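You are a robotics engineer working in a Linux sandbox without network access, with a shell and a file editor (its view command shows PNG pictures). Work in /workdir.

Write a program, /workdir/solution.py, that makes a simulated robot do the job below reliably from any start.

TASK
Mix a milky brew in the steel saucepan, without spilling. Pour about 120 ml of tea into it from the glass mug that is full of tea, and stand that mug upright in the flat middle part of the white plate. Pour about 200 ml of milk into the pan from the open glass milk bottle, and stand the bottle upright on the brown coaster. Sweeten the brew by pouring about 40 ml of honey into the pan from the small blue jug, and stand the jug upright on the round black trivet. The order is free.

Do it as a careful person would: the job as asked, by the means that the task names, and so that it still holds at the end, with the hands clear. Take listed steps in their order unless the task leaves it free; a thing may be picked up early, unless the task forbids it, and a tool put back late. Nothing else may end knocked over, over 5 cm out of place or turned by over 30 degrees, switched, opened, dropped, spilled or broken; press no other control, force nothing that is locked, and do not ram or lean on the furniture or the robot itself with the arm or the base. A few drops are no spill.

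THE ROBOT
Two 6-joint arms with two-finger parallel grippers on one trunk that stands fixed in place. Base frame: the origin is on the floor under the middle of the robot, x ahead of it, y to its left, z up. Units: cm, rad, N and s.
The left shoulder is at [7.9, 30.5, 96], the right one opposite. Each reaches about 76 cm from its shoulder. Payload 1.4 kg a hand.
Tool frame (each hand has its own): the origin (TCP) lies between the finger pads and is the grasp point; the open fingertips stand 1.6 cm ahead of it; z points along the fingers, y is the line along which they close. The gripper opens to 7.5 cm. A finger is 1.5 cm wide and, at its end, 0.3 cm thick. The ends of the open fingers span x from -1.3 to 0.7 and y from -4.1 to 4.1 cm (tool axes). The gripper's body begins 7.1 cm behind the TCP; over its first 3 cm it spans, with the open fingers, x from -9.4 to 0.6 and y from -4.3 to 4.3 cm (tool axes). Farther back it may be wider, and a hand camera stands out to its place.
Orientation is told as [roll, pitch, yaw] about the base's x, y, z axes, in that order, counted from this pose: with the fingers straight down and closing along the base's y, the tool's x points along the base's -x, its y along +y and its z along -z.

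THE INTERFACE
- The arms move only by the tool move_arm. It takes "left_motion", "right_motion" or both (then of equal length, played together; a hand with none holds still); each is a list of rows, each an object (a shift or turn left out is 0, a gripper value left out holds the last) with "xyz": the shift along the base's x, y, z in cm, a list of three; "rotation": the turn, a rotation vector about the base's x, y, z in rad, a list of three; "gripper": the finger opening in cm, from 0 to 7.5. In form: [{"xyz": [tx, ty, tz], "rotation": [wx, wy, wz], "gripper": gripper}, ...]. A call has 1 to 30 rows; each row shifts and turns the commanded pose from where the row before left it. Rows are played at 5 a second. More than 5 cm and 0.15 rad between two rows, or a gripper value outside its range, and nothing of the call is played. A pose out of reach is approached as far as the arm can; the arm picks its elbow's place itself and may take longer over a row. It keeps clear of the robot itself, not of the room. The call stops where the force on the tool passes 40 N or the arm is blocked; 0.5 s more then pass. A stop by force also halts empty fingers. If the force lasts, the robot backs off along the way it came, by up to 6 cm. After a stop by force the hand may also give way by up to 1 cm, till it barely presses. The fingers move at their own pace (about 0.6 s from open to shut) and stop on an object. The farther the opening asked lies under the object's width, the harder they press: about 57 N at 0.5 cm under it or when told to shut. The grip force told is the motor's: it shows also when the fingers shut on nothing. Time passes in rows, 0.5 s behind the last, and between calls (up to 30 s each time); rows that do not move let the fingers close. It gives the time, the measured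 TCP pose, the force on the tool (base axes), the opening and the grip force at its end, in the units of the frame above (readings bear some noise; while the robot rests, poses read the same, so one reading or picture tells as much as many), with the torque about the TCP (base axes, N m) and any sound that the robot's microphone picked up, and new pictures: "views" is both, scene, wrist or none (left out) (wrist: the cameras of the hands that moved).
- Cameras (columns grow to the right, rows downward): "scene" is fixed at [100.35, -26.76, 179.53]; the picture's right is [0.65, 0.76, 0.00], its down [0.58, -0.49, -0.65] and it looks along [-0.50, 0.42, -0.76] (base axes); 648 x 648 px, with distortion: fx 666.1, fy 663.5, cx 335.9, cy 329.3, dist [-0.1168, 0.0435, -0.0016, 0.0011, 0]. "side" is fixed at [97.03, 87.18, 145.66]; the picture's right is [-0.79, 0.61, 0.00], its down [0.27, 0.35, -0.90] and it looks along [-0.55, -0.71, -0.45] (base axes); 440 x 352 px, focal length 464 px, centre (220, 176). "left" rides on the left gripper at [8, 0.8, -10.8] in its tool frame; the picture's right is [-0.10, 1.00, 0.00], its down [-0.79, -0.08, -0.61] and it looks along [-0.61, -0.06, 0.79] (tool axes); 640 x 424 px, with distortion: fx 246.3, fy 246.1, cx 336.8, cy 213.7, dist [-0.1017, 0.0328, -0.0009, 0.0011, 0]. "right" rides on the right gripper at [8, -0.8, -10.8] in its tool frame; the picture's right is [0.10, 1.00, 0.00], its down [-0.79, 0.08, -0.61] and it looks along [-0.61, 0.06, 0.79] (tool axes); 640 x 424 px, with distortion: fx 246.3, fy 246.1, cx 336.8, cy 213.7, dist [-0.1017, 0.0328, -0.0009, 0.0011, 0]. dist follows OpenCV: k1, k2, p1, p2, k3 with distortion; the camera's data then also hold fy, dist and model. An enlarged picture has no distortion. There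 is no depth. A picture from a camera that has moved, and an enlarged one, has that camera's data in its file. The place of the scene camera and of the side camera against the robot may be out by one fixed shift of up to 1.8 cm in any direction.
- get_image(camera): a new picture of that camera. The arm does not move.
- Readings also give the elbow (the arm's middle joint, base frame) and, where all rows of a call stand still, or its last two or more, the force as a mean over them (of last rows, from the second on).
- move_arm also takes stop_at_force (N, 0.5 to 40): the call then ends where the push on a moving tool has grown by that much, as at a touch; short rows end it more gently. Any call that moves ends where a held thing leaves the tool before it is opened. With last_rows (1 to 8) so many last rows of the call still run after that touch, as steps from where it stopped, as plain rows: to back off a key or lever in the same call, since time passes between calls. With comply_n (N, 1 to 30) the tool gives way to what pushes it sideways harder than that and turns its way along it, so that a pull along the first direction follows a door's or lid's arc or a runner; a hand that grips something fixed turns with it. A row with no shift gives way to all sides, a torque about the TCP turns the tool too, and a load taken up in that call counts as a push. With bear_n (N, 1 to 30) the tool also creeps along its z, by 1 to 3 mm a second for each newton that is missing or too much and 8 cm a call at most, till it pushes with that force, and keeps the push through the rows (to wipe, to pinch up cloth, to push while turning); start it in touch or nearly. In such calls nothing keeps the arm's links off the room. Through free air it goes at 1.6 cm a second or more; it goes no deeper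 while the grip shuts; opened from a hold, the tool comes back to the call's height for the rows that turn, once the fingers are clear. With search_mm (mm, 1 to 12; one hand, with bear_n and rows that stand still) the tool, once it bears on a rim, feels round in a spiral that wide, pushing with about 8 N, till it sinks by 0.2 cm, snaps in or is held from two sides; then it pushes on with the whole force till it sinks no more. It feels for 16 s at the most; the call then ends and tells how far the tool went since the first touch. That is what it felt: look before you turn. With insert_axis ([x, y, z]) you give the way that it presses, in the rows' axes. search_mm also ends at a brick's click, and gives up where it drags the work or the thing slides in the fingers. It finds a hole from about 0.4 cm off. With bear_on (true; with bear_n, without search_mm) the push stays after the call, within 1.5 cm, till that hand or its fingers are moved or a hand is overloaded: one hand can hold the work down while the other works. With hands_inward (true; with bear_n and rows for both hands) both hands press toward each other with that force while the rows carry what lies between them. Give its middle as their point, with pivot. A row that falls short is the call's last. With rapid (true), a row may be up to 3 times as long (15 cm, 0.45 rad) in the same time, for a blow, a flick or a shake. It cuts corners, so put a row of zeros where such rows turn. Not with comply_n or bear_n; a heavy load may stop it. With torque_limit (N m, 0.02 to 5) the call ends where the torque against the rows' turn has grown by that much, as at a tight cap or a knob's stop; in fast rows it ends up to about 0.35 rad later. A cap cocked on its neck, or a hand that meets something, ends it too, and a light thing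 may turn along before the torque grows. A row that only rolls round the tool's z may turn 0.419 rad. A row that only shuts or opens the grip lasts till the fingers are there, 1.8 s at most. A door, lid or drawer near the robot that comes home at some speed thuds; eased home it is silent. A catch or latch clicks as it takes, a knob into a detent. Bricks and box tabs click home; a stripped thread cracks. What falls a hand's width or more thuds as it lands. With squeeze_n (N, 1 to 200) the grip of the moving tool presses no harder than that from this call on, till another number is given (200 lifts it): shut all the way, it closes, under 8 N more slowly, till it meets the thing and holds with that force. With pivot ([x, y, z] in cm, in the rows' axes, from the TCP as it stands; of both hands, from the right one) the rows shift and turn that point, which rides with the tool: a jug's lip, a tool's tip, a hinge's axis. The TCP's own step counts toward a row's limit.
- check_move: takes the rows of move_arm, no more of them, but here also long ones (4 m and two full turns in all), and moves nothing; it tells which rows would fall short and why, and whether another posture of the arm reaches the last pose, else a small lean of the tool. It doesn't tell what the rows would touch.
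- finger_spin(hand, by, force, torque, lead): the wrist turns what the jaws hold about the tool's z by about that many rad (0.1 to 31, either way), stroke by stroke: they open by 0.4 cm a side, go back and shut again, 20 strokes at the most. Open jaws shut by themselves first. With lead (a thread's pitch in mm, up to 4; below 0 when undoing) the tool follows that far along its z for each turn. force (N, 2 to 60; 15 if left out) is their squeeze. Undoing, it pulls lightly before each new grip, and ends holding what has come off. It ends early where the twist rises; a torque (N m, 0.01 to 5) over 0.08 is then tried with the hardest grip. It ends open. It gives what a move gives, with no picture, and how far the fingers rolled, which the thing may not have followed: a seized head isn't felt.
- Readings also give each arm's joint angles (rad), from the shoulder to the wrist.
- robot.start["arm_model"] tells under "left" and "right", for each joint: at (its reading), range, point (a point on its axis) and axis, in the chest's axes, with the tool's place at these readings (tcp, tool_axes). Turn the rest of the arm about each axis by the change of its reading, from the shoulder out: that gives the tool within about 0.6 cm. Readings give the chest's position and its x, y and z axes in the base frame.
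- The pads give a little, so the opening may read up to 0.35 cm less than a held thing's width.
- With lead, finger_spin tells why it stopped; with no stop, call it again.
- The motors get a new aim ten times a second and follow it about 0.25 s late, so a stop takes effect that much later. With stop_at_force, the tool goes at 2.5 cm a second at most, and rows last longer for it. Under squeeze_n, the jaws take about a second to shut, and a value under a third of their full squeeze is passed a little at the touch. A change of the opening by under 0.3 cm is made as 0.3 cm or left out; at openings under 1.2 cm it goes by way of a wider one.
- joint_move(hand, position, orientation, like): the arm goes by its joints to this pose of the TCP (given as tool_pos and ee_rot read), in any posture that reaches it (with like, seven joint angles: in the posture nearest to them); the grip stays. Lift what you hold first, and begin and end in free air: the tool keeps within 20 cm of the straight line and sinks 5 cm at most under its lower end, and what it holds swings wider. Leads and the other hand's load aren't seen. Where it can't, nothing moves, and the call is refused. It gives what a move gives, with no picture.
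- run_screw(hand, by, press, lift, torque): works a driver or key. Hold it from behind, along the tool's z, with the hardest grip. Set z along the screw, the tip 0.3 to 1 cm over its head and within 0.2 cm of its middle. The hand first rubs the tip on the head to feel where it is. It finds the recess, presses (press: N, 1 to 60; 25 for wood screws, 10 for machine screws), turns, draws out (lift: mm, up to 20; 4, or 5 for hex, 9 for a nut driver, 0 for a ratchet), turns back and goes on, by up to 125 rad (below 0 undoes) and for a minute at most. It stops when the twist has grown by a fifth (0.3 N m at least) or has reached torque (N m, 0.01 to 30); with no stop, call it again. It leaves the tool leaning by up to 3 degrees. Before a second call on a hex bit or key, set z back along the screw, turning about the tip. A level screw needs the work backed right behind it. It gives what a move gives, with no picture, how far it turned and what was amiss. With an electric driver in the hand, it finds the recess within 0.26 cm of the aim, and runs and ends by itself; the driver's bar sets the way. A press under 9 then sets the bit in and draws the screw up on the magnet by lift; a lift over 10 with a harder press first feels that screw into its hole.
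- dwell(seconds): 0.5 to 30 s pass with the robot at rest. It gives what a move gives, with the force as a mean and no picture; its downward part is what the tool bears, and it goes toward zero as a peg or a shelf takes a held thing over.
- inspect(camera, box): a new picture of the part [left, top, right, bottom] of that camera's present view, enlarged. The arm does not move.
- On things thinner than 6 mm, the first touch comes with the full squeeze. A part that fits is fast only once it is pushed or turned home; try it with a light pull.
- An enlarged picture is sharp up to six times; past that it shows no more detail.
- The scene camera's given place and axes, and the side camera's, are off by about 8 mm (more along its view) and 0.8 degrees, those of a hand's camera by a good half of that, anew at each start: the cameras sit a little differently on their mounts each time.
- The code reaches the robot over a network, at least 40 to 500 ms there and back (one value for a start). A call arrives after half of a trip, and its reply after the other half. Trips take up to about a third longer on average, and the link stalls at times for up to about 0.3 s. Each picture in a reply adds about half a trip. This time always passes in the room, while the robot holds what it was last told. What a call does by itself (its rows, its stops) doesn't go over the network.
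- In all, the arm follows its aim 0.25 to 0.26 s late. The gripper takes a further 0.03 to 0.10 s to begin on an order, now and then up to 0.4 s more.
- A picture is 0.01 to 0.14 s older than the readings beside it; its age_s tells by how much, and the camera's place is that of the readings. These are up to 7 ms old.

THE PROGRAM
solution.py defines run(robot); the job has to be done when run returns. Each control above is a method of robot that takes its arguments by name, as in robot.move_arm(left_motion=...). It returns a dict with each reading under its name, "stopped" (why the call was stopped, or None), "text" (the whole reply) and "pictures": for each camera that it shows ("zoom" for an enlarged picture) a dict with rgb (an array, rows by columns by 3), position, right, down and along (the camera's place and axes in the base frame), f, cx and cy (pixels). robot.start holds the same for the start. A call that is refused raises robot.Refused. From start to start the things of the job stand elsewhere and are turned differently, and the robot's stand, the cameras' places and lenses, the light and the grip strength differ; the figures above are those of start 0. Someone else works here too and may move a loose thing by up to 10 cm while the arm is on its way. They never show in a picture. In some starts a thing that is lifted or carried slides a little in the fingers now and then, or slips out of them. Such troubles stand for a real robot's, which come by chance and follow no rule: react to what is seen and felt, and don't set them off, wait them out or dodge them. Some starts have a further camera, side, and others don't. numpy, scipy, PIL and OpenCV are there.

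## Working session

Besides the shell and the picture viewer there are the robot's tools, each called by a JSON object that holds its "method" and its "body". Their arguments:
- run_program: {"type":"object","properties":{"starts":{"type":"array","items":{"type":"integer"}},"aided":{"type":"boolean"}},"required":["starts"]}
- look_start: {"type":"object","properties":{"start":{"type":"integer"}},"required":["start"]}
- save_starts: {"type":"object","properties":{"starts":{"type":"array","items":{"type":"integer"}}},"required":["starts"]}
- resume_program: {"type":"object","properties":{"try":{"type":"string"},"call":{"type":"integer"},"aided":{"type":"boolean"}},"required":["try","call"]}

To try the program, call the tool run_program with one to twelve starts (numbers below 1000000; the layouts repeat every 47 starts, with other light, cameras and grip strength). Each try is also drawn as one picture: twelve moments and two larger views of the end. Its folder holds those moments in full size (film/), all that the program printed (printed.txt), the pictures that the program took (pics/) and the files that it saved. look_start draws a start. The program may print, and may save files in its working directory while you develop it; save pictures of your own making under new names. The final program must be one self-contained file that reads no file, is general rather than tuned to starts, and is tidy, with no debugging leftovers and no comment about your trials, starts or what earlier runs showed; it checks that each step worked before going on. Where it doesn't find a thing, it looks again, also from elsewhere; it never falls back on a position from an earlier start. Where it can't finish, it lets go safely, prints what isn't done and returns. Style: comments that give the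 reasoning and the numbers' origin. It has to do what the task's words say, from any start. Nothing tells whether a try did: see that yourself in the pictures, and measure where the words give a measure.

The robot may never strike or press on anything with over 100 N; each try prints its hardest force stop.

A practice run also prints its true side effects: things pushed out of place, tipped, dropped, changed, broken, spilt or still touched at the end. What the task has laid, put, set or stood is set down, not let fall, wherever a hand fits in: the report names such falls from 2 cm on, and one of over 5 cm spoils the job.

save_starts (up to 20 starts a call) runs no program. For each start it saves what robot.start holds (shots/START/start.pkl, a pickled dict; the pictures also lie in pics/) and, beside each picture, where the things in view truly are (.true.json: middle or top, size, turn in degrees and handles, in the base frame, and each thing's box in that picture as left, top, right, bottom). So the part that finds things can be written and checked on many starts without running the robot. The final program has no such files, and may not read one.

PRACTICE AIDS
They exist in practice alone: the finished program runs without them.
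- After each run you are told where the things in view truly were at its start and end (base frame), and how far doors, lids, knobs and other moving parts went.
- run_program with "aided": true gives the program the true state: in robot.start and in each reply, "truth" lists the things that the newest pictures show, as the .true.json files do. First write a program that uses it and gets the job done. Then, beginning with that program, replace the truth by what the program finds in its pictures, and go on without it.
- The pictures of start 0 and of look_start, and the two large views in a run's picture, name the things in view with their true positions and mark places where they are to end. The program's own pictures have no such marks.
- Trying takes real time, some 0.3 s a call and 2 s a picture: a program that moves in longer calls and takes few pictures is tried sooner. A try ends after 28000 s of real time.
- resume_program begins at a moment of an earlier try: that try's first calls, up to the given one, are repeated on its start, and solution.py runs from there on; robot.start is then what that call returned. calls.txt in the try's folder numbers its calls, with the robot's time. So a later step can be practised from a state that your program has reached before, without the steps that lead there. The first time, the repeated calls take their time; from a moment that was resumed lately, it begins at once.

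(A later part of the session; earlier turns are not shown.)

```bash
cd /workdir; cat src/a_head.py src/b_arm.py
```

```text
"""Pours tea, milk and honey into the saucepan and stands each vessel on its mat."""

import copy
import itertools
from typing import NamedTuple

import cv2
import numpy as np
from scipy.integrate import cumulative_trapezoid
from scipy.interpolate import PchipInterpolator
from scipy.ndimage import distance_transform_edt
from scipy.optimize import least_squares
from scipy.spatial.transform import Rotation, Slerp

DEG = np.pi / 180
UP = np.array([0.0, 0.0, 1.0])
COUNTER = 90.0  # height of the worktop, cm


class Trouble(Exception):
    """A step did not work out."""


# ---------------------------------------------------------------- geometry

def unit(v):
    return v / (np.linalg.norm(v, axis=-1, keepdims=True) + 1e-12)


def turn(axis, angle=1.0):
    """Rotation matrices about `axis` by `angle` times its length (both may be arrays)."""
    vec = np.asarray(axis, float) * np.asarray(angle, float)[..., None]
    return Rotation.from_rotvec(vec.reshape(-1, 3)).as_matrix().reshape(vec.shape + (3,))


def turn_vector(R):
    return Rotation.from_matrix(R).as_rotvec()


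def heading(azimuth):
    a = np.asarray(azimuth, float)
    return np.stack([np.cos(a), np.sin(a), 0 * a], -1)


def azimuth_of(v):
    return np.arctan2(v[..., 1], v[..., 0])


def wrap(angle):
    return (angle + np.pi) % (2 * np.pi) - np.pi


def grid(xs, ys, zs):
    return np.stack(np.meshgrid(xs, ys, zs, indexing="ij"), -1).reshape(-1, 3).astype(float)


def span(half, step):
    count = int(round(half / step))
    return step * np.arange(-count, count + 1)


def spline(points, count):
    """`count` evenly spaced points on a smooth curve through the given ones."""
    points = np.array(points, float)
    run = np.r_[0, np.cumsum(np.linalg.norm(np.diff(points, axis=0), axis=1))]
    return PchipInterpolator(run, points)(np.linspace(0, run[-1], count))


class Pose(NamedTuple):
    """Position and axes of a frame; either may hold a stack of them."""
    p: np.ndarray
    R: np.ndarray

    def __matmul__(self, other):
        return Pose(self.p + (self.R @ other.p[..., None])[..., 0], self.R @ other.R)

    def inverse(self):
        back = np.swapaxes(self.R, -1, -2)
        return Pose(-(back @ self.p[..., None])[..., 0], back)

    def carry(self, points):
        """Points (n, 3) of this frame in the outer one."""
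        return self.p[..., None, :] + points @ np.swapaxes(self.R, -1, -2)

    def shifted(self, by):
        return Pose(self.p + by, self.R)

    def full(self):
        """The same with both members spread to one stack shape."""
        shape = np.broadcast_shapes(self.p.shape[:-1], self.R.shape[:-2])
        return Pose(np.broadcast_to(self.p, shape + (3,)), np.broadcast_to(self.R, shape + (3, 3)))

    def at(self, index):
        p, R = self.full()
        return Pose(p[index], R[index])


def upright(position, yaw=0.0):
    return Pose(np.asarray(position, float), turn(UP, yaw))


def chain(*paths):
    """Poses and stacks of poses joined into one stack."""
    paths = [path.full() for path in paths]
    return Pose(np.vstack([path.p.reshape(-1, 3) for path in paths]),
                np.vstack([path.R.reshape(-1, 3, 3) for path in paths]))


# ---------------------------------------------------------------- the arm's build
# Lengths and limits are those of robot.start["arm_model"] with its joints turned to zero.

SIDE = {"left": 1.0, "right": -1.0}
UPPER_ARM, FOREARM, FOREARM_BEND, WRIST_LINK = 26.4, 25.22, 0.240, 7.4
WRIST = np.array([-4.4, 0.0, -16.63])  # where the last two joint axes cross, tool frame
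LIMITS = np.array([[-2.5, -1.536, 0.035, -1.536, -1.536, -2.059],
                   [2.5, 2.059, 3.054, 1.536, 1.536, 2.059]])
STIFFNESS = np.array([8000, 8000, 8000, 1000, 1000, 1000])  # N cm per rad, measured under load
OPEN = 7.5
PARKED = 75 * DEG  # an idle arm swings this far outward, where it hides nothing


def shoulder(hand):
    """The point of the first joint's axis at shoulder height."""
    return np.array([6.0, 30.0 * SIDE[hand], 96.0])


def tool_axes(azimuth, pitch):
    """Fingers toward `azimuth`, `pitch` below the level, closing level, camera underneath."""
    return turn(UP, azimuth) @ turn([0, 1, 0], np.pi / 2 + pitch)


def joint_angles(hand, tool):
    """Inverse kinematics; out of reach, the arm is stretched toward the pose."""
    p, R = tool.full()
    wrist = p + R @ WRIST - shoulder(hand)
    swing = azimuth_of(wrist)
    M = turn(UP, -swing) @ R
    pitch = np.arctan2(M[..., 0, 2], M[..., 2, 2]) % (2 * np.pi)
    x = np.hypot(wrist[..., 0], wrist[..., 1]) - 2 - WRIST_LINK * np.sin(pitch)
    z = wrist[..., 2] - WRIST_LINK * np.cos(pitch)
    bend = np.arccos(np.clip((x * x + z * z - UPPER_ARM ** 2 - FOREARM ** 2) / (2 * UPPER_ARM * FOREARM), -1, 1))
    lift = np.arctan2(x, z) - np.arctan2(FOREARM * np.sin(bend), UPPER_ARM + FOREARM * np.cos(bend))
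    elbow = bend + FOREARM_BEND
    return np.stack([swing, lift, elbow, pitch - lift - elbow, np.arcsin(np.clip(-M[..., 1, 2], -1, 1)),
                     np.arctan2(M[..., 1, 0], M[..., 1, 1])], -1)


def joint_places(hand, angles):
    """The elbow, the first joint of the wrist, and the point where its last two axes cross."""
    slants = np.cumsum(angles[..., 1:4], -1) - [0, FOREARM_BEND, 0]
    outward = heading(angles[..., :1])
    links = outward * np.sin(slants)[..., None] + UP * np.cos(slants)[..., None]
    return shoulder(hand) + 2 * outward + np.cumsum(links * [[UPPER_ARM], [FOREARM], [WRIST_LINK]], -2)


def tool_pose(hand, angles):
    """Forward kinematics."""
    R = turn(UP, angles[..., 0]) @ turn([0, 1, 0], angles[..., 1:4].sum(-1))
    R = R @ turn([1, 0, 0], angles[..., 4]) @ turn(UP, angles[..., 5])
    return Pose(joint_places(hand, angles)[..., 2, :] - R @ WRIST, R)


def sag(hand, tool, centre):
    """By how much each joint gives under 1 N that hangs at `centre` (tool frame)."""
    tool, angles = tool.full(), joint_angles(hand, tool)
    elbow, wrist, cross = np.moveaxis(joint_places(hand, angles), -2, 0)
    across, first = heading(angles[..., 0] + np.pi / 2), shoulder(hand) + 2 * heading(angles[..., 0])
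    axes = np.stack([0 * across + UP, across, across, across, np.cross(across, unit(cross - wrist)), tool.R[..., 2]], -2)
    levers = (tool.p + tool.R @ centre)[..., None, :] - np.stack([first, first, elbow, wrist, cross, cross], -2)
    return -np.cross(axes, levers)[..., 2] / STIFFNESS


def posture(hand, tool):
    """The room left to the arm's limits (cm; below zero the pose is out of reach), and the
    centres of balls that cover the arm from the wrist to the shoulder."""
    angles = joint_angles(hand, tool)
    elbow, wrist, cross = np.moveaxis(joint_places(hand, angles), -2, 0)
    missed = np.linalg.norm(tool.p + tool.R @ WRIST - cross, axis=-1)
    stretch = np.linalg.norm(wrist - shoulder(hand) - 2 * heading(angles[..., 0]), axis=-1) + missed
    # A joint's room counts as the way that a point 22 cm from its axis could still go. With the
    # wrist under 9 cm from the first axis, that joint would have to whip round.
    room = np.minimum.reduce([22 * np.minimum(angles - LIMITS[0], LIMITS[1] - angles).min(-1),
                              1.5 * (UPPER_ARM + FOREARM - stretch),
                              np.linalg.norm((cross - shoulder(hand))[..., :2], axis=-1) - 9])
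    yaw_motor = cross + 6 * np.cross(unit(cross - wrist), heading(angles[..., 0] + np.pi / 2))
    balls = [yaw_motor] + [wrist + (elbow - wrist) * t for t in np.linspace(0, 1, 6)]
    balls += [elbow + (shoulder(hand) - elbow) * t for t in (0.25, 0.5, 0.75)]
    return room, np.stack(balls, -2)


ARM_BALL = 3.8  # radius of those balls


def hand_balls(hand, opening):
    """Balls (x, y, z, radius; tool frame) that cover the hand, measured in pictures of it.
    The fingers are triangular plates that thicken from 0.3 cm at the tip to 2.3 cm."""
    balls = []
    for z, top, thick in [(1.2, -0.7, 0.4), (0, -1.8, 0.5), (-1.2, -2.7, 0.7), (-2.4, -3.5, 1.1),
                          (-3.8, -4.9, 1.6), (-5.8, -8.5, 2.3)]:
        r = thick / 2
        for x in np.linspace(0.7 - r, top + r, int((0.7 - top) / (1 + r)) + 2):
            balls += [(x, side * (opening / 2 + r), z, r) for side in (-1, 1)]
    balls += [(x, y, -8.1, 1.0) for x in np.linspace(-0.4, -8.4, 5) for y in np.linspace(-3.3, 3.3, 5)]
    balls += [(-4.4, 0, z, 3.0) for z in (-11.5, -14.5, -17.5, -20.5)]
    balls += [(x, 0.09 * x * SIDE[hand], -11.9, 0.7) for x in (0, 1.6, 3.2, 4.8, 6.4)]  # camera stalk
    balls += [(8.65, 0.8 * SIDE[hand], -11.6, 1.5)]  # camera
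    return np.array(balls)


def sweep(hand, start, end, count=12):
    """Tool poses from `start` to `end` on an arc about the shoulder. Two poses that hold a
    vessel upright differ by a turn about the vertical, so it stays upright between them."""
    t = np.linspace(0, 1, count)
    polar, axes = [], []
    for pose in (start, end):
        wrist = pose.p + pose.R @ WRIST - shoulder(hand)
        polar.append(np.array([azimuth_of(wrist), np.hypot(*wrist[:2]), wrist[2]]))
        axes.append(turn(UP, -polar[-1][0]) @ pose.R)
    swing, radius, height = (polar[0] + (polar[1] - polar[0]) * t[:, None]).T
    R = turn(UP, swing) @ turn(turn_vector(axes[1] @ axes[0].T), t) @ axes[0]
    return Pose(shoulder(hand) + heading(swing) * radius[:, None] + UP * height[:, None] - R @ WRIST, R)


def line(start, end, count=6):
    """Tool poses on the straight line from `start` to `end`."""
    t = np.linspace(0, 1, count)
    return Pose(start.p + (end.p - start.p) * t[:, None], turn(turn_vector(end.R @ start.R.T), t) @ start.R)


def placed(balls, pose):
    """Balls (x, y, z, radius) of a frame in the outer one."""
    centres = pose.carry(balls[:, :3])
    return np.concatenate([centres, np.broadcast_to(balls[:, 3:], centres.shape[:-1] + (1,))], -1)


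def arm_screens(hand, tool, opening):
    """Balls that hide what the arm hides, grown a little to close the gaps between them."""
    links = posture(hand, tool)[1]
    links = np.concatenate([links, np.full(links.shape[:-1] + (1,), ARM_BALL + 1)], -1)
    return np.concatenate([links, placed(hand_balls(hand, opening) + [0, 0, 0, 0.45], tool)], -2)


def hanging(hand, swing):
    """The arm folded behind the worktop's edge with its fingers down, swung outward by `swing`."""
    swing *= SIDE[hand]
    return Pose(shoulder(hand) + 20 * heading(swing) + 4 * UP, tool_axes(swing, 90 * DEG))


def lookout(hand, swing=-8 * DEG):
    """High over the worktop's edge, from where the hand's camera overlooks all within reach."""
    swing *= SIDE[hand]
    return Pose(shoulder(hand) + 24 * heading(swing) + 18 * UP, tool_axes(swing, 52 * DEG))
```

```bash
cd /workdir; cat src/c_shapes.py src/e_plan.py | head -c 29000
```

```text
# ---------------------------------------------------------------- the things' shapes

def circle(z, radius, count):
    return heading((np.arange(count) + 0.5) * 2 * np.pi / count) * radius + z * UP


def in_mm(length):
    return np.clip(10 * length + 0.5, 0, 399).astype(int)


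class Shape:
    """A body of revolution about z, with its origin under its foot and its handle or front toward x.

    wall:   (z, radius) up the outside.
    rings:  edges that run round it, as (z, radius, roundness, part). The edge is the outline of a
            torus with that minor radius: its outer one, or its inner one if the value is negative.
            `part` tells whether "all" of it shows or only the "near" or "far" half.
    handle: (radius, z) along the handle's middle; `girth` is its half thickness and half width.
    spout:  how far the rim is drawn out opposite the handle, and over what angle.
    labels: (azimuth, half the angle it spans, bottom, top) of each paper label, and of the white field in one.
    inside: (z, radius) up the cavity.
    patch:  (z, radius) of circles that lie in its plainly coloured part.
    colour: that part's usual colour and how much it varies, as View.colour tells it.
    """

    def __init__(self, wall, rings, patch, colour, glass=False, flat=False,
                 handle=None, girth=None, spout=None, labels=(), inside=None):
        self.wall, self.rings, self.glass, self.flat = spline(wall, 40), rings, glass, flat
        self.patch, self.colour = np.vstack([circle(z, r, 7) for z, r in patch]), np.array(colour)
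        self.handle = None if handle is None else spline(handle, 20)
        self.girth, self.spout, self.labels = girth, spout, labels
        self.inside = None if inside is None else spline(inside, 60)
        self.height = max([self.wall[-1, 0]] + [z + abs(round_) for z, _, round_, _ in rings])
        self.width = self.wall[:, 1].max()
        self.centre = 0.36 * self.height * UP  # of gravity, about half full
        self.balls = self._surface_balls()
        self._to_body, self._to_handle = self._distance_tables()

    def radius(self, z):
        return np.interp(z, *self.wall.T)

    def _distance_tables(self):
        """Signed distance to the body, and distance to the handle's middle, over (radius, z) in mm."""
        r, z = np.mgrid[:400, :400] / 10
        solid, off_handle = (r <= self.radius(z)) & (z <= self.height), np.ones(r.shape, bool)
        if self.handle is not None:
            off_handle[tuple((10 * spline(self.handle, 200)).round().astype(int).T)] = False
        return (distance_transform_edt(~solid) - distance_transform_edt(solid)) / 10, distance_transform_edt(off_handle) / 10

    def handle_gap(self, points):
        """Distance of points (in the shape's frame) from the handle."""
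        if self.handle is None:
            return np.full(points.shape[:-1], np.inf)
        (thick, wide), (x, y, z) = self.girth, np.moveaxis(points, -1, 0)
        aside = np.maximum(np.abs(y) - (wide - thick), 0)
        return np.sqrt(self._to_handle[in_mm(x), in_mm(z)] ** 2 + np.minimum(x, 0) ** 2 + aside ** 2) - thick

    def body_gap(self, points):
        return self._to_body[in_mm(np.hypot(points[..., 0], points[..., 1])), in_mm(points[..., 2])]

    def _surface_balls(self):
        """Points of the surface, about 2 cm apart, in the form of hand_balls."""
        heights = np.linspace(0, self.height, int(self.height / 2) + 2)
        points = np.vstack([circle(z, self.radius(z), int(3 * self.radius(z))) for z in heights])
        balls = np.c_[points, np.zeros(len(points))]
        if self.handle is not None:
            balls = np.vstack([balls, [(r, 0, z, self.girth[1]) for r, z in self.handle[1::2]]])
        return balls

    def outline(self, eye, body=True, details=True):
        """Points and tangents of the edges seen from `eye`, all in the shape's frame.
        The details are the edges that tell how it is turned."""
        parts = []
        if body:
            parts += ([] if self.flat else self._sides(eye)) + [self._ring(eye, *ring) for ring in self.rings]
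        if details:
            parts += [self._label(eye, *label) for label in self.labels]
        if details and self.handle is not None:
            middle = np.insert(self.handle, 1, 0, axis=1)
            along = unit(np.gradient(middle, axis=0))
            across = unit(np.cross(along, middle - eye))
            half = np.hypot(self.girth[0] * np.hypot(across[:, 0], across[:, 2]), self.girth[1] * across[:, 1])
            parts += [(middle + side * half[:, None] * across, along) for side in (-1, 1)]
        points, tangents = (np.vstack(column) for column in zip(*parts))
        seen = np.ones(len(points), bool)
        if not self.flat:
            rays = points[:, None] + unit(eye - points)[:, None] * np.arange(0.5, 20, 0.5)[:, None]
            hidden = ((self.body_gap(rays) < -0.25) & (rays[..., 2] > 0)).any(1)
            from_above = (points[:, 2] > self.height - 0.6) & (eye[2] > self.height)
            seen = ~hidden | from_above | (self.glass & (points[:, 2] > self.height - 2.5))
        self.last_groups = np.concatenate([np.full(len(a), i) for i, (a, b) in enumerate(parts)])[seen]  # DEV
        return points[seen], unit(tangents[seen])

    def _sides(self, eye):
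        """The two lines along which sight grazes the wall."""
        # As many points as keep them about as far apart in the picture as those of the rings.
        length = np.ptp(self.wall[:, 0]) * np.hypot(*eye[:2]) / np.linalg.norm(eye - self.height / 2 * UP)
        z = np.linspace(*self.wall[[0, -1], 0], int(9 * length / self.width) + 2)
        r, slope = self.radius(z), (self.radius(z + 0.1) - self.radius(z - 0.1)) / 0.2
        cosine = (r + slope * (eye[2] - z)) / np.hypot(*eye[:2])
        z, r, slope, cosine = (column[np.abs(cosine) < 0.97] for column in (z, r, slope, cosine))
        parts = []
        for side in (-1, 1):
            out = heading(azimuth_of(eye) + side * np.arccos(cosine))
            points = out * r[:, None] + z[:, None] * UP
            plain = (z < self.height - 2.3) | (out[:, 0] > -0.6) | (self.spout is None)
            parts.append((points[plain], np.cross(out - slope[:, None] * UP, points - eye)[plain]))
        return parts

    def _ring(self, eye, z, r, roundness, part):
        points = circle(z, r, int(56 * r / self.width))
        if self.spout and z > self.height / 2:
            points[:, :2] *= 1 + self.spout_bulge(azimuth_of(points))[:, None] / r
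        along = np.roll(points, -1, 0) - np.roll(points, 1, 0)
        across = unit(np.cross(along, eye - points)) * np.sign(eye[2] - z)
        near = points[:, :2] @ eye[:2] > r * r
        shown = {"all": near | True, "near": near, "far": ~near}[part]
        return (points + roundness * across)[shown], along[shown]

    def _label(self, eye, middle, half, bottom, top):
        angles = middle + np.linspace(-half, half, 17)
        edge = np.vstack([grid(angles, [bottom, top], [0]), grid(angles[[0, -1]], np.linspace(bottom, top, 7), [1])])
        out = heading(edge[:, 0])
        points = out * self.radius(edge[:, 1:2]) + edge[:, 1:2] * UP
        near = (out * unit(eye - points)).sum(1) > 0.2
        return points[near], np.where(edge[:, 2:], UP, np.cross(UP, out))[near]

    def labelled(self, azimuths, heights, margin):
        """Whether those places of the wall lie under a label, or within `margin` cm of one."""
        covered = np.zeros(np.broadcast_shapes(np.shape(azimuths), np.shape(heights)), bool)
        for middle, half, _, top in self.labels:
            covered |= (np.abs(wrap(azimuths - middle)) < half + margin / self.width) & (heights < top + margin)
        return covered

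    def volume(self, level):
        """What the cavity holds up to that level, ml."""
        z, r = self.inside.T
        return np.interp(level, z, cumulative_trapezoid(np.pi * r ** 2, z, initial=0))

    def retained(self, tilts):
        """What stays in it at those tilts: in each slice, the part of the circle that lies below
        the highest point that the liquid has to pass on its way out."""
        (z, r), tilts = self.inside.T, np.asarray(tilts)[..., None]
        floor = z * np.cos(tilts) - r * np.sin(tilts)
        weir = np.maximum.accumulate(floor[..., ::-1], -1)[..., ::-1]
        edge = np.clip((z * np.cos(tilts) - weir) / (r * np.sin(tilts)), -1, 1)
        return np.trapezoid(r ** 2 * (np.arccos(edge) - edge * np.sqrt(1 - edge ** 2)), z)

    def lip(self, azimuth):
        """The point of the rim that way."""
        z, r = self.inside[-1]
        return heading(azimuth) * (r + self.spout_bulge(azimuth)) + z * UP

    def spout_bulge(self, azimuth):
        out, angle = self.spout or (0, 1)
        return out * np.exp(-(wrap(azimuth - np.pi) / angle) ** 2)


SHAPES = {
    "mug": Shape(
        wall=[(0.3, 3.2), (3, 3.18), (5, 3.22), (8, 3.42), (10, 3.68), (11.9, 4.0)],
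        rings=[(11.95, 3.86, 0.14, "all"), (0.3, 2.9, 0.3, "near"), (0.6, 3.05, 0.0, "near")], glass=True,
        patch=[(2, 1.8), (4, 1.8), (6, 1.8)], colour=[(-0.65, 0.07, -0.02), (0.25, 0.14, 0.05)],
        handle=[(3.9, 9.4), (5.4, 9.45), (6.0, 9.0), (5.8, 7.3), (4.95, 5.5), (3.5, 4.7)], girth=(0.4, 0.6),
        inside=[(0.6, 2.9), (3, 2.92), (5, 2.96), (8, 3.16), (10, 3.42), (12.1, 3.75)]),
    "bottle": Shape(
        wall=[(0.8, 3.6), (8, 3.6), (10.1, 3.38), (13.2, 2.62), (16.3, 1.88), (18.6, 1.85)],
        rings=[(18.6, 1.65, 0.2, "all"), (17.1, 1.9, 0.12, "near"), (0.7, 2.9, 0.7, "near")],
        labels=[(0.0, 75 * DEG, 1.1, 7.8), (np.pi, 63 * DEG, 1.4, 6.72), (np.pi, 55 * DEG, 1.55, 6.15)],
        glass=True, patch=[(9.0, 1.2), (9.7, 2.0)], colour=[(0.42, -0.15, 0.04), (0.2, 0.09, 0.04)],
        inside=[(0.6, 3.0), (1.2, 3.35), (8, 3.35), (10.1, 3.13), (13.2, 2.37), (16.3, 1.6), (18.8, 1.5)]),
    "jug": Shape(
        wall=[(0.4, 2.8), (1.5, 3.3), (3.4, 3.75), (5.5, 3.42), (7.75, 2.98), (9.7, 3.08)],
        rings=[(9.8, 2.92, 0.17, "all"), (0.4, 2.35, 0.4, "near")], spout=(0.85, 0.42),
        patch=[(1.5, 2.2), (3, 2.8), (5, 2.2)], colour=[(-0.55, -0.62, -0.08), (0.45, 0.17, 0.06)],
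        handle=[(3.3, 8.25), (4.6, 8.7), (6.2, 8.1), (7.08, 6.4), (6.5, 4.5), (5.2, 3.1), (4, 2.6)], girth=(0.43, 0.62),
        inside=[(0.5, 2.5), (1.5, 2.97), (3.4, 3.42), (5.5, 3.1), (7.75, 2.66), (10, 2.78)]),
    "pan": Shape(
        wall=[(1.0, 8.2), (2, 8.5), (4, 8.65), (8.2, 8.8)], rings=[(8.6, 9.33, 0.07, "all"), (8.3, 9.0, -0.3, "all")],
        patch=[(8, 4), (8, 7)], colour=[(-0.25, -0.16, 0.02), (0.5, 0.09, 0.04)],
        handle=[(9.3, 7.5), (13.3, 8.7), (16, 9.6), (20, 10.6), (27, 11.5)], girth=(0.85, 1.2)),
    "plate": Shape(
        wall=[(0, 6), (1.7, 10)], rings=[(1.75, 9.85, 0.15, "all")], flat=True,
        patch=[(1.2, 6), (1.5, 8.5)], colour=[(0.29, -0.08, -0.01), (0.14, 0.07, 0.04)]),
    "coaster": Shape(
        wall=[(0, 5), (0.6, 5)], rings=[(0.5, 4.9, 0.1, "far"), (0.1, 4.9, 0.1, "near")], flat=True,
        patch=[(0.6, 2.5), (0.6, 4)], colour=[(-0.06, 0.33, 0.07), (0.25, 0.09, 0.04)]),
    "trivet": Shape(
        wall=[(0, 8.5), (1.8, 8.5)], rings=[(1.4, 8.1, 0.4, "all")], flat=True,
        patch=[(1.7, 5), (1.7, 6.5), (1.7, 7.7)], colour=[(-0.42, -0.12, -0.01), (0.22, 0.08, 0.04)]),
}


class Grip(NamedTuple):
    """A way to grip a vessel across its axis."""
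    height: float
    short: float    # how far the grasp point stays short of the axis
    pitches: tuple  # of the fingers below the level, degrees
    handles: tuple  # angles from the fingers' direction round to the vessel's handle, degrees
    ways: tuple     # (back, up) from where the open hand may come, and to where it may leave
    pours: tuple = ()  # angles from the fingers' direction round to the lip; empty if it can't pour
    width: float = 6.5   # of what lies between the pads
    loose: float = 5.6   # an opening under this tells that the vessel has slid too far to go on
    amiss: tuple = ()    # (from, to, forward, up): fingers that shut to such an opening should be moved so


class Job(NamedTuple):
    liquid: str
    millilitres: float
    mat: str
    seat: float      # height at which the vessel stands on its mat
    leeway: float    # how far from the mat's middle it may be put
    empty: float     # the vessel's own weight, N
    density: float   # N per ml
    usual: float     # about how much it holds at first, ml
    dry: float       # up to this tilt nothing runs out of it, degrees
    steepest: float  # the largest tilt that the pour may need, degrees
    throw: float     # how far the stream may have arced beyond the lip when it passes the pan's rim
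    grips: tuple

    def weight(self, volume=None):
        return self.empty + self.density * (self.usual if volume is None else volume)


# Mug and bottle pour to the side of the fingers: the wrist rolls, which costs no reach, and the
# weight bears on the pads instead of twisting between them.
SIDEWAYS = (90, -90, 72, -72, 58, -58)
JOBS = {
    # The jug's handle is in the way of such a grip. It is taken from above with its spout toward the
    # hand's camera, which then looks into it, and pours by raising the fingers. So steep a hand
    # doesn't reach far, so the jug is taken anew by a flat grip on its neck for the trivet.
    "jug": Job("honey", 40, "trivet", 1.8, 4.5, 2.2, 0.0139, 112, 50, 97, 0.5, (
        Grip(8.9, 0.85, (80, 74), (0, 12, -12), ((1.0, 5.5), (7.0, 2.0)), (180,), 6.1, amiss=(6.17, 7.0, 0.0, 0.45)),
        Grip(8.5, 0.0, (70, 55), (0, 30, -30, 180, 150, -150), ((2.5, 6.0),)),
        Grip(8.4, 0.5, (10, 18, 26), (0, 25, -25, 180, 160, -160), ((9.0, 3.0), (7.0, 6.0), (3.0, 7.0))))),
    # The mug's rim is wider than the hand opens, so the hand passes under it, with the handle between
    # the fingers or away from them. It stops short of the axis, or the handle would meet the palm.
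    "mug": Job("tea", 120, "plate", 0.8, 0.0, 2.2, 0.0098, 205, 39, 80, 2.5, (
        Grip(6.0, 0.5, (26, 30), (180, 170, -170, 160, -160, 0, 20, -20, 40, -40), ((8.5, 2.0), (7.5, 0.5)), SIDEWAYS,
             6.9, 6.75, (6.0, 6.9, 0.25, 0.3)),)),
    # The bottle is gripped on its shoulder, as its body is within 0.3 cm of the hand's opening.
    "bottle": Job("milk", 200, "coaster", 0.6, 0.0, 3.8, 0.0101, 355, 39, 94, 2.5, (
        Grip(10.8, 0.3, (22, 26, 30), tuple(range(-170, 181, 10)), ((9.0, 3.0), (7.5, 1.0)), SIDEWAYS),)),
}


# ---------------------------------------------------------------- planning

AMPLE = 3.0   # clearances are followed up to this, cm
ENOUGH = 2.2  # more than this makes a plan no better: the map is good to 0.7 cm, the hand to 0.5
AZIMUTHS = np.arange(-170, 181, 10) * DEG


def things_gap(things, points, radii):
    """Least distance of each set of balls (..., n, 3) from the things."""
    gaps, radii = np.full(points.shape[:-1], AMPLE), np.broadcast_to(radii, points.shape[:-1])
    for name, pose in things.items():
        shape, own = SHAPES[name], placed(SHAPES[name].balls, pose)
        margin = AMPLE + radii.max(initial=0) + 1.5
        near = points[..., 2] < own[:, 2].max() + margin
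        for axis in (0, 1):
            near &= (points[..., axis] > own[:, axis].min() - margin) & (points[..., axis] < own[:, axis].max() + margin)
        local = (points[near] - pose.p) @ pose.R
        gaps[near] = np.minimum(gaps[near], np.minimum(shape.body_gap(local), shape.handle_gap(local)) - radii[near])
    return gaps.min(-1)


def without(things, *names):
    return {name: pose for name, pose in things.items() if name not in names}


class Mover:
    """One hand, with or without a vessel in it; `hold` is the vessel's pose in the tool frame."""

    def __init__(self, hand, vessel=None, hold=None, opening=OPEN):
        self.hand, self.vessel, self.hold = hand, vessel, hold
        self.balls = hand_balls(hand, opening)
        self.load = None if vessel is None else SHAPES[vessel].balls

    def gaps(self, tools, arm, things, resting_on=None):
        """At each pose of the ways (the last axis of the stack `tools`), the least gap to the worktop
        and the things. If a way ends with the load standing, `resting_on` lists what it may touch
        besides the worktop, and it may come ever nearer to its neighbours."""
        points = tools.carry(self.balls[:, :3])
        gaps = [things_gap(things, arm, ARM_BALL), things_gap(things, points, self.balls[:, 3]),
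                1.5 * (points[..., 2] - self.balls[:, 3] - COUNTER).min(-1)]
        if self.vessel:
            points = (tools @ self.hold).carry(self.load[:, :3])
            gap = things_gap(without(things, *resting_on or ()), points, self.load[:, 3])
            if resting_on is None:
                gaps += [gap, points[..., 2].min(-1) - COUNTER]
            else:
                gaps.append(gap + np.linspace(0, 1.5, gap.shape[-1]))
        return np.minimum.reduce(gaps)

    def clearance(self, tools, things, resting_on=None):
        """For each way, its least gap or room to the arm's limits."""
        tools = tools.full()
        room, arm = posture(self.hand, tools)
        room = np.array(np.minimum(room.min(-1), AMPLE))
        live = room > 0
        room[live] = np.minimum(room[live], self.gaps(tools.at(live), arm[live], things, resting_on).min(-1))
        return room - (room <= 0)  # so that no lesser cost makes a touch look like the better choice

    def overload(self, tools):
        """The cost of postures in which the load bends the hand down far. From about 15 degrees
        on, friction included, the robot takes itself for blocked and lets the hand sink."""
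        give = sag(self.hand, tools, self.hold.carry(SHAPES[self.vessel].centre[None])[0])
        bent = JOBS[self.vessel].weight() * np.hypot(give[..., 1:4].sum(-1), give[..., 4])
        return 0.5 * np.maximum(bent / DEG - 11.5, 0)

    def tool_for(self, vessel_pose):
        return vessel_pose @ self.hold.inverse()

    def detours(self, start, end):
        """Ways from `start` to `end` as lists of stops, the plainest first: direct, or lifted and drawn
        in. A steep hand can't rise far, so it may also take on the flatter pitch for the lifted part."""
        yield [start, end]
        flatter = max(start, end, key=lambda pose: pose.R[2, 2])
        options = itertools.product((4, 8, 11, 14, 19, 25), (0, 3, 6, 10, 15), range(1 + (abs(start.R[2, 2] - end.R[2, 2]) > 0.1)))
        for rise, draw, flatten in sorted(options, key=lambda option: np.dot(option, [1, 1.5, 8])):
            stops = [start]
            for pose in (start, end):
                outward = (pose.p - shoulder(self.hand)) * [1, 1, 0]
                swing = azimuth_of(outward) - azimuth_of(flatter.p - shoulder(self.hand))
                place = pose.p - unit(outward) * np.clip(np.linalg.norm(outward) - 27, 0, draw)
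                place[2] = max(place[2], min(start.p[2], end.p[2]) + rise)
                stops.append(Pose(place, turn(UP, swing) @ flatter.R if flatten else pose.R))
            yield stops + [end]

    def route(self, start, end, things):
        """The legs of the first detour that keeps well clear, else of the one that lacks least,
        and whether it is safe: no nearer to anything than its ends are, or than 1 cm."""
        best, least = None, np.inf
        for stops in self.detours(start, end):
            legs = [sweep(self.hand, a, b, 8 + int(np.linalg.norm(b.p - a.p) / 2)) for a, b in zip(stops, stops[1:])]
            path = chain(*legs)
            room, arm = posture(self.hand, path)
            run = np.r_[0, np.cumsum(np.linalg.norm(np.diff(path.p, axis=0), axis=1))]
            lack = 2 * shortfall(room, run, 0.5)
            if lack < least:
                gaps = self.gaps(path, arm, things)
                safe = shortfall(gaps, 0 * run, 1.0) < 0.4 and shortfall(room, 0 * run, 0.0) < 1.0
                lack = max(lack, shortfall(gaps, run, 2.5)) + 3 * (not safe)
                if lack < least:
                    best, least = ([leg for leg in legs if not np.allclose(leg.R[0], leg.R[-1]) or np.ptp(leg.p, axis=0).any()], safe), lack
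                    self.dev = round(float(lack), 1), round(float(gaps.min()), 1), round(float(room.min()), 1)  # DEV
            if least < 0.3:
                break
        return best


def shortfall(room, run, wanted):
    """By how much the room along a way is less than wanted. Near the ends, which may be tight, it
    only has to grow by a quarter of the way `run` from them."""
    return (np.minimum(np.minimum(room[0] + run / 4, room[-1] + (run[-1] - run) / 4), wanted) - room).max()


def slides(tools, offsets, count=4):
    """Straight ways that end at `tools` and begin `offsets` (back, up) from them. With a third
    number, the fingers begin raised by so many degrees, and are as they should be 2/3 along."""
    tools, (back, up, raised) = tools.full(), (*offsets, 0)[:3]
    shares, azimuth = np.linspace(1, 0, count), azimuth_of(tools.R[..., None, :, 2])
    return Pose(tools.p[..., None, :] + (up * UP - back * heading(azimuth)) * shares[:, None],
                turn(heading(azimuth - np.pi / 2), raised * DEG * np.maximum(1.5 * shares - 0.5, 0)) @ tools.R[..., None, :, :])


def strain(hand, tools):
    """How far the fingers point away from the arm's own direction (rad); ties go to the least."""
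    return np.abs(wrap(azimuth_of(tools.R[..., 2]) - azimuth_of(tools.p - shoulder(hand))))


class Grasp(NamedTuple):
    hand: str
    vessel: str
    grip: Grip
    hold: Pose  # the vessel's pose in the tool frame

    def mover(self):
        return Mover(self.hand, self.vessel, self.hold, self.grip.width)

    def eye(self):
        """The hand's camera in the vessel's frame."""
        return self.hold.inverse().carry(np.array([[8, 0.8 * SIDE[self.hand], -10.8]]))[0]

    def snugness(self):
        """Clearance between the vessel's handle and the hand, on the way in and when shut."""
        tool, gaps = self.hold.inverse(), []
        for mover, way in [(Mover(self.hand), slides(tool, self.grip.ways[0], 8)), (self.mover(), tool)]:
            gaps.append((SHAPES[self.vessel].handle_gap(way.carry(mover.balls[:, :3])) - mover.balls[:, 3]).min())
        return min(gaps)


def all_grasps(vessel):
    grasps = []
    for hand, grip in itertools.product(SIDE, JOBS[vessel].grips):
        for pitch, handle in itertools.product(grip.pitches, grip.handles):
            tool = Pose(np.array([-grip.short, 0, grip.height]), tool_axes(0, pitch * DEG))
            grasps.append(Grasp(hand, vessel, grip, tool.inverse() @ upright(np.zeros(3), handle * DEG)))
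    return [grasp for grasp in grasps if grasp.snugness() > 0.3]


LIFTS = ((0.0, 4.0), (4.0, 3.5), (0.0, 4.0, 12), (2.0, 3.5, 12))  # (back, up, raised) to where a vessel is lifted, and from where it is set down


class Stand(NamedTuple):
    """Taking a vessel from a place, or putting it there."""
    worth: float  # mainly the least clearance, cm
    pose: Pose
    lift: tuple
    way: tuple


def rate_stands(grasp, poses, things, resting_on=()):
    """The worth of the grasp at each of the vessel's poses, with the best lift and way there."""
    mover, rest = grasp.mover(), without(things, grasp.vessel)
    tools = mover.tool_for(poses)
    lifts = np.minimum([mover.clearance(slides(tools, lift), rest, resting_on) for lift in LIFTS], ENOUGH)
    ways = np.minimum([Mover(grasp.hand).clearance(slides(tools, way), rest) for way in grasp.grip.ways], ENOUGH)
    worth = np.minimum(lifts.max(0), ways.max(0)) - 0.2 * strain(grasp.hand, tools) - mover.overload(tools)
    return worth, lifts.argmax(0), ways.argmax(0)


def best_stand(grasp, poses, things, resting_on=(), cost=0.0):
    poses = chain(poses)
    worth, lift, way = rate_stands(grasp, poses, things, resting_on)
    i = (worth - cost).argmax()
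    return Stand(float((worth - cost)[i]), poses.at(i), LIFTS[lift[i]], grasp.grip.ways[way[i]])


def all_ways_round(places):
    """A vessel at each of the places, turned every way."""
    return chain(upright(places[:, None], AZIMUTHS))


def plan_on_mat(grasp, things):
    """The best way to stand the vessel on its mat."""
    job = JOBS[grasp.vessel]
    middle = things[job.mat].p + job.seat * UP
    offsets = np.vstack([np.zeros((1, 3))] + [circle(0, job.leeway * k, 8) for k in (0.6, 1) if job.leeway])
    poses = all_ways_round(middle + offsets)
    return best_stand(grasp, poses, things, [job.mat], 0.04 * np.linalg.norm(poses.p - middle, axis=1) ** 2)


class Pour(NamedTuple):
    """Tilting a vessel over the pan."""
    worth: float
    lip: np.ndarray    # the point of its rim that the liquid leaves by, in its own frame
    toward: float      # azimuth of the stream
    tilts: np.ndarray
    places: np.ndarray  # of the lip at those tilts

    def vessel_at(self, tilt):
        toward, index = np.asarray(self.toward), np.interp(tilt, self.tilts, np.arange(len(self.tilts)))
        R = turn(np.cross(UP, heading(toward)), tilt) @ turn(UP, toward - azimuth_of(self.lip))
        shares = np.maximum(1 - np.abs(np.asarray(index)[..., None] - np.arange(len(self.tilts))), 0)
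        return Pose(shares @ self.places - R @ self.lip, R)


LANDING = 5.2  # the stream stays this near the pan's middle; the pan's inside radius is 8.7 cm


def lip_heights(grasp, lip, tilts):
    """The lowest heights of the lip at which the vessel and the camera's housing stay 2.2 cm above the
    pan's rim. Upright they stay higher, as friction leaves the hand up to 1.5 cm low on the way back."""
    pan, toward = SHAPES["pan"], unit(lip * [1, 1, 0])
    balls = np.vstack([SHAPES[grasp.vessel].balls, placed(hand_balls(grasp.hand, OPEN)[-1:], grasp.hold.inverse())])
    points = (balls[:, :3] - lip) @ np.swapaxes(turn(np.cross(UP, toward), tilts), -1, -2)
    over_pan = np.hypot(points[..., 0], points[..., 1]) < pan.width + 7
    margin = np.interp(tilts, [0, JOBS[grasp.vessel].dry * DEG], [3.6, 2.2])
    return pan.height + margin + np.where(over_pan, balls[:, 3] - points[..., 2], 0.5).max(-1).clip(0.5)


def stream_gap(grasp, lip, tilts):
    """How far the middle of the falling stream stays from the hand."""
    pour = Pour(0, lip, 0.0, tilts, np.zeros((len(tilts), 3)))
    mover = grasp.mover()
    balls = placed(mover.balls, mover.tool_for(pour.vessel_at(tilts)))
    stream = grid([0], [0], -np.arange(10))
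    return (np.linalg.norm(balls[..., None, :3] - stream, axis=-1) - balls[..., 3:]).min()


def plan_pour(grasp, things):
    """The best way to tilt the vessel over the pan. A weak flow clings to the wall and drips from
    the foot, so the lip goes past the pan's middle, as far as the stream's arc allows."""
    shape, job, mover = SHAPES[grasp.vessel], JOBS[grasp.vessel], grasp.mover()
    pan, rest, toward = things["pan"].p, without(things, grasp.vessel), AZIMUTHS[:, None]
    inward = unit((shoulder(grasp.hand) - pan) * [1, 1, 0])
    # A steep hand can't hold the jug upright over the pan: it comes there tilted a little already.
    starts = [(0, 0)] + (list(itertools.product((15, 30, 45), (0, 8))) if shape.spout else [])  # tilt, and how far drawn in
    best = Pour(-np.inf, *[None] * 4)
    for side, (first, drawn) in itertools.product(grasp.grip.pours, starts):
        lip = shape.lip(np.pi if shape.spout else azimuth_of(grasp.hold.R[2]) + side * DEG)
        tilts = np.r_[np.linspace(first, job.dry, 4)[:-1], np.linspace(job.dry, job.steepest, 6)] * DEG
        # The farther a grip's own lip is from its first choice, the more the weight twists the grip.
        cost = 0.008 * abs(abs(side) - abs(grasp.grip.pours[0])) + 0.005 * first + 0.01 * drawn
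        cost += 0.6 * max(2.5 - stream_gap(grasp, lip, tilts[-3:]), 0)
        for nearer, higher in itertools.product((0, 2, 3.5), (0, 1.2, 2.5, 6)):
            if ENOUGH - cost - 0.12 * nearer - 0.1 * higher < best.worth:
                continue
            ahead = nearer * heading(toward) @ inward
            past = min(np.sqrt(LANDING ** 2 - nearer ** 2) - job.throw, 2.5) - np.maximum(ahead, 0)
            places = pan + (lip_heights(grasp, lip, tilts) + higher)[:, None] * UP + past[..., None] * heading(toward)
            places = places + (nearer + drawn * np.interp(tilts, tilts[[0, 3]], [1, 0]))[:, None] * inward
            tools = mover.tool_for(Pour(0, lip, toward, tilts, places).vessel_at(tilts))
            worth = np.minimum(mover.clearance(tools, rest), ENOUGH) - 0.2 * strain(grasp.hand, tools).mean(-1)
            worth -= cost + 0.12 * nearer + 0.1 * higher + mover.overload(tools).max(-1)
            i = worth.argmax()
            if worth[i] > best.worth:
                best = Pour(float(worth[i]), lip, AZIMUTHS[i], tilts, places[i])
    return best


class Errand(NamedTuple):
    """What to do with one grasp: pour or not, and where to put the vessel (None: on its mat)."""
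    worth: float
    grasp: Grasp
    pours: bool
    rest_at: Pose = None
    regrasps: int = 0  # how many further
```

```bash
cd /workdir; cat src/c_shapes.py src/e_plan.py | tail -c +29001
```

```text
 errands the vessel will need

    def tightest(self):
        return self.worth + REGRASP * self.regrasps


REGRASP = 0.5  # what another grasp costs, in cm of clearance


def plan_errand(vessel, things, to_pour, spots, bonus=lambda grasp: 0.0):
    """The first errand of the best chain of up to three that gets the vessel poured and on its mat.
    Between them it may rest at `spots`. A chain is worth as much as its tightest step."""
    grasps, mat = all_grasps(vessel), [JOBS[vessel].mat]
    takes = np.array([best_stand(grasp, things[vessel], things, mat).worth + bonus(grasp) for grasp in grasps])
    if SHAPES[vessel].handle is None:  # then all grasps of one hand and pitch are alike once it is lifted
        count = len(JOBS[vessel].grips[0].handles)
        keep = takes.reshape(-1, count).argmax(1) + np.arange(0, len(takes), count)
        grasps, takes = [grasps[i] for i in keep], takes[keep]
    ends = np.array([plan_on_mat(grasp, things).worth for grasp in grasps])
    pours = np.array([plan_pour(grasp, things).worth if to_pour else np.inf for grasp in grasps])
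    direct = np.minimum.reduce([takes, pours, ends]) + 0.02 * takes
    best = Errand(direct.max(), grasps[direct.argmax()], to_pour)
    if best.worth > ENOUGH - 2 * REGRASP:
        return best

    rests = all_ways_round(spots)
    stands = np.array([rate_stands(grasp, rests, things)[0] for grasp in grasps])
    stands -= 0.005 * np.linalg.norm(rests.p - things[vessel].p, axis=1)

    def onward(limits):
        """For each rest, the worth of going on from there by a grasp that is worth `limits` after."""
        return np.minimum(stands, limits[:, None]).max(0)

    finish = onward(ends)
    again = np.minimum(stands, finish).max(1)  # for each grasp: to another rest, and from there to the mat
    chains = [(to_pour, 1, finish), (to_pour, 2, onward(again))]
    if to_pour:
        chains += [(False, 1, onward(np.minimum(pours, ends))), (False, 2, onward(np.minimum(pours, again)))]
    for pouring, regrasps, later in chains:
        firsts = (np.minimum(takes, pours) if pouring else takes)[:, None]
        worth = np.minimum(np.minimum(firsts, stands), later) + 0.02 * (firsts + stands + later) / 3 - REGRASP * regrasps
        i, j = np.unravel_index(worth.argmax(), worth.shape)
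        if worth[i, j] > best.worth:
            best = Errand(worth[i, j], grasps[i], pouring, rests.at(j), regrasps)
    return best
```

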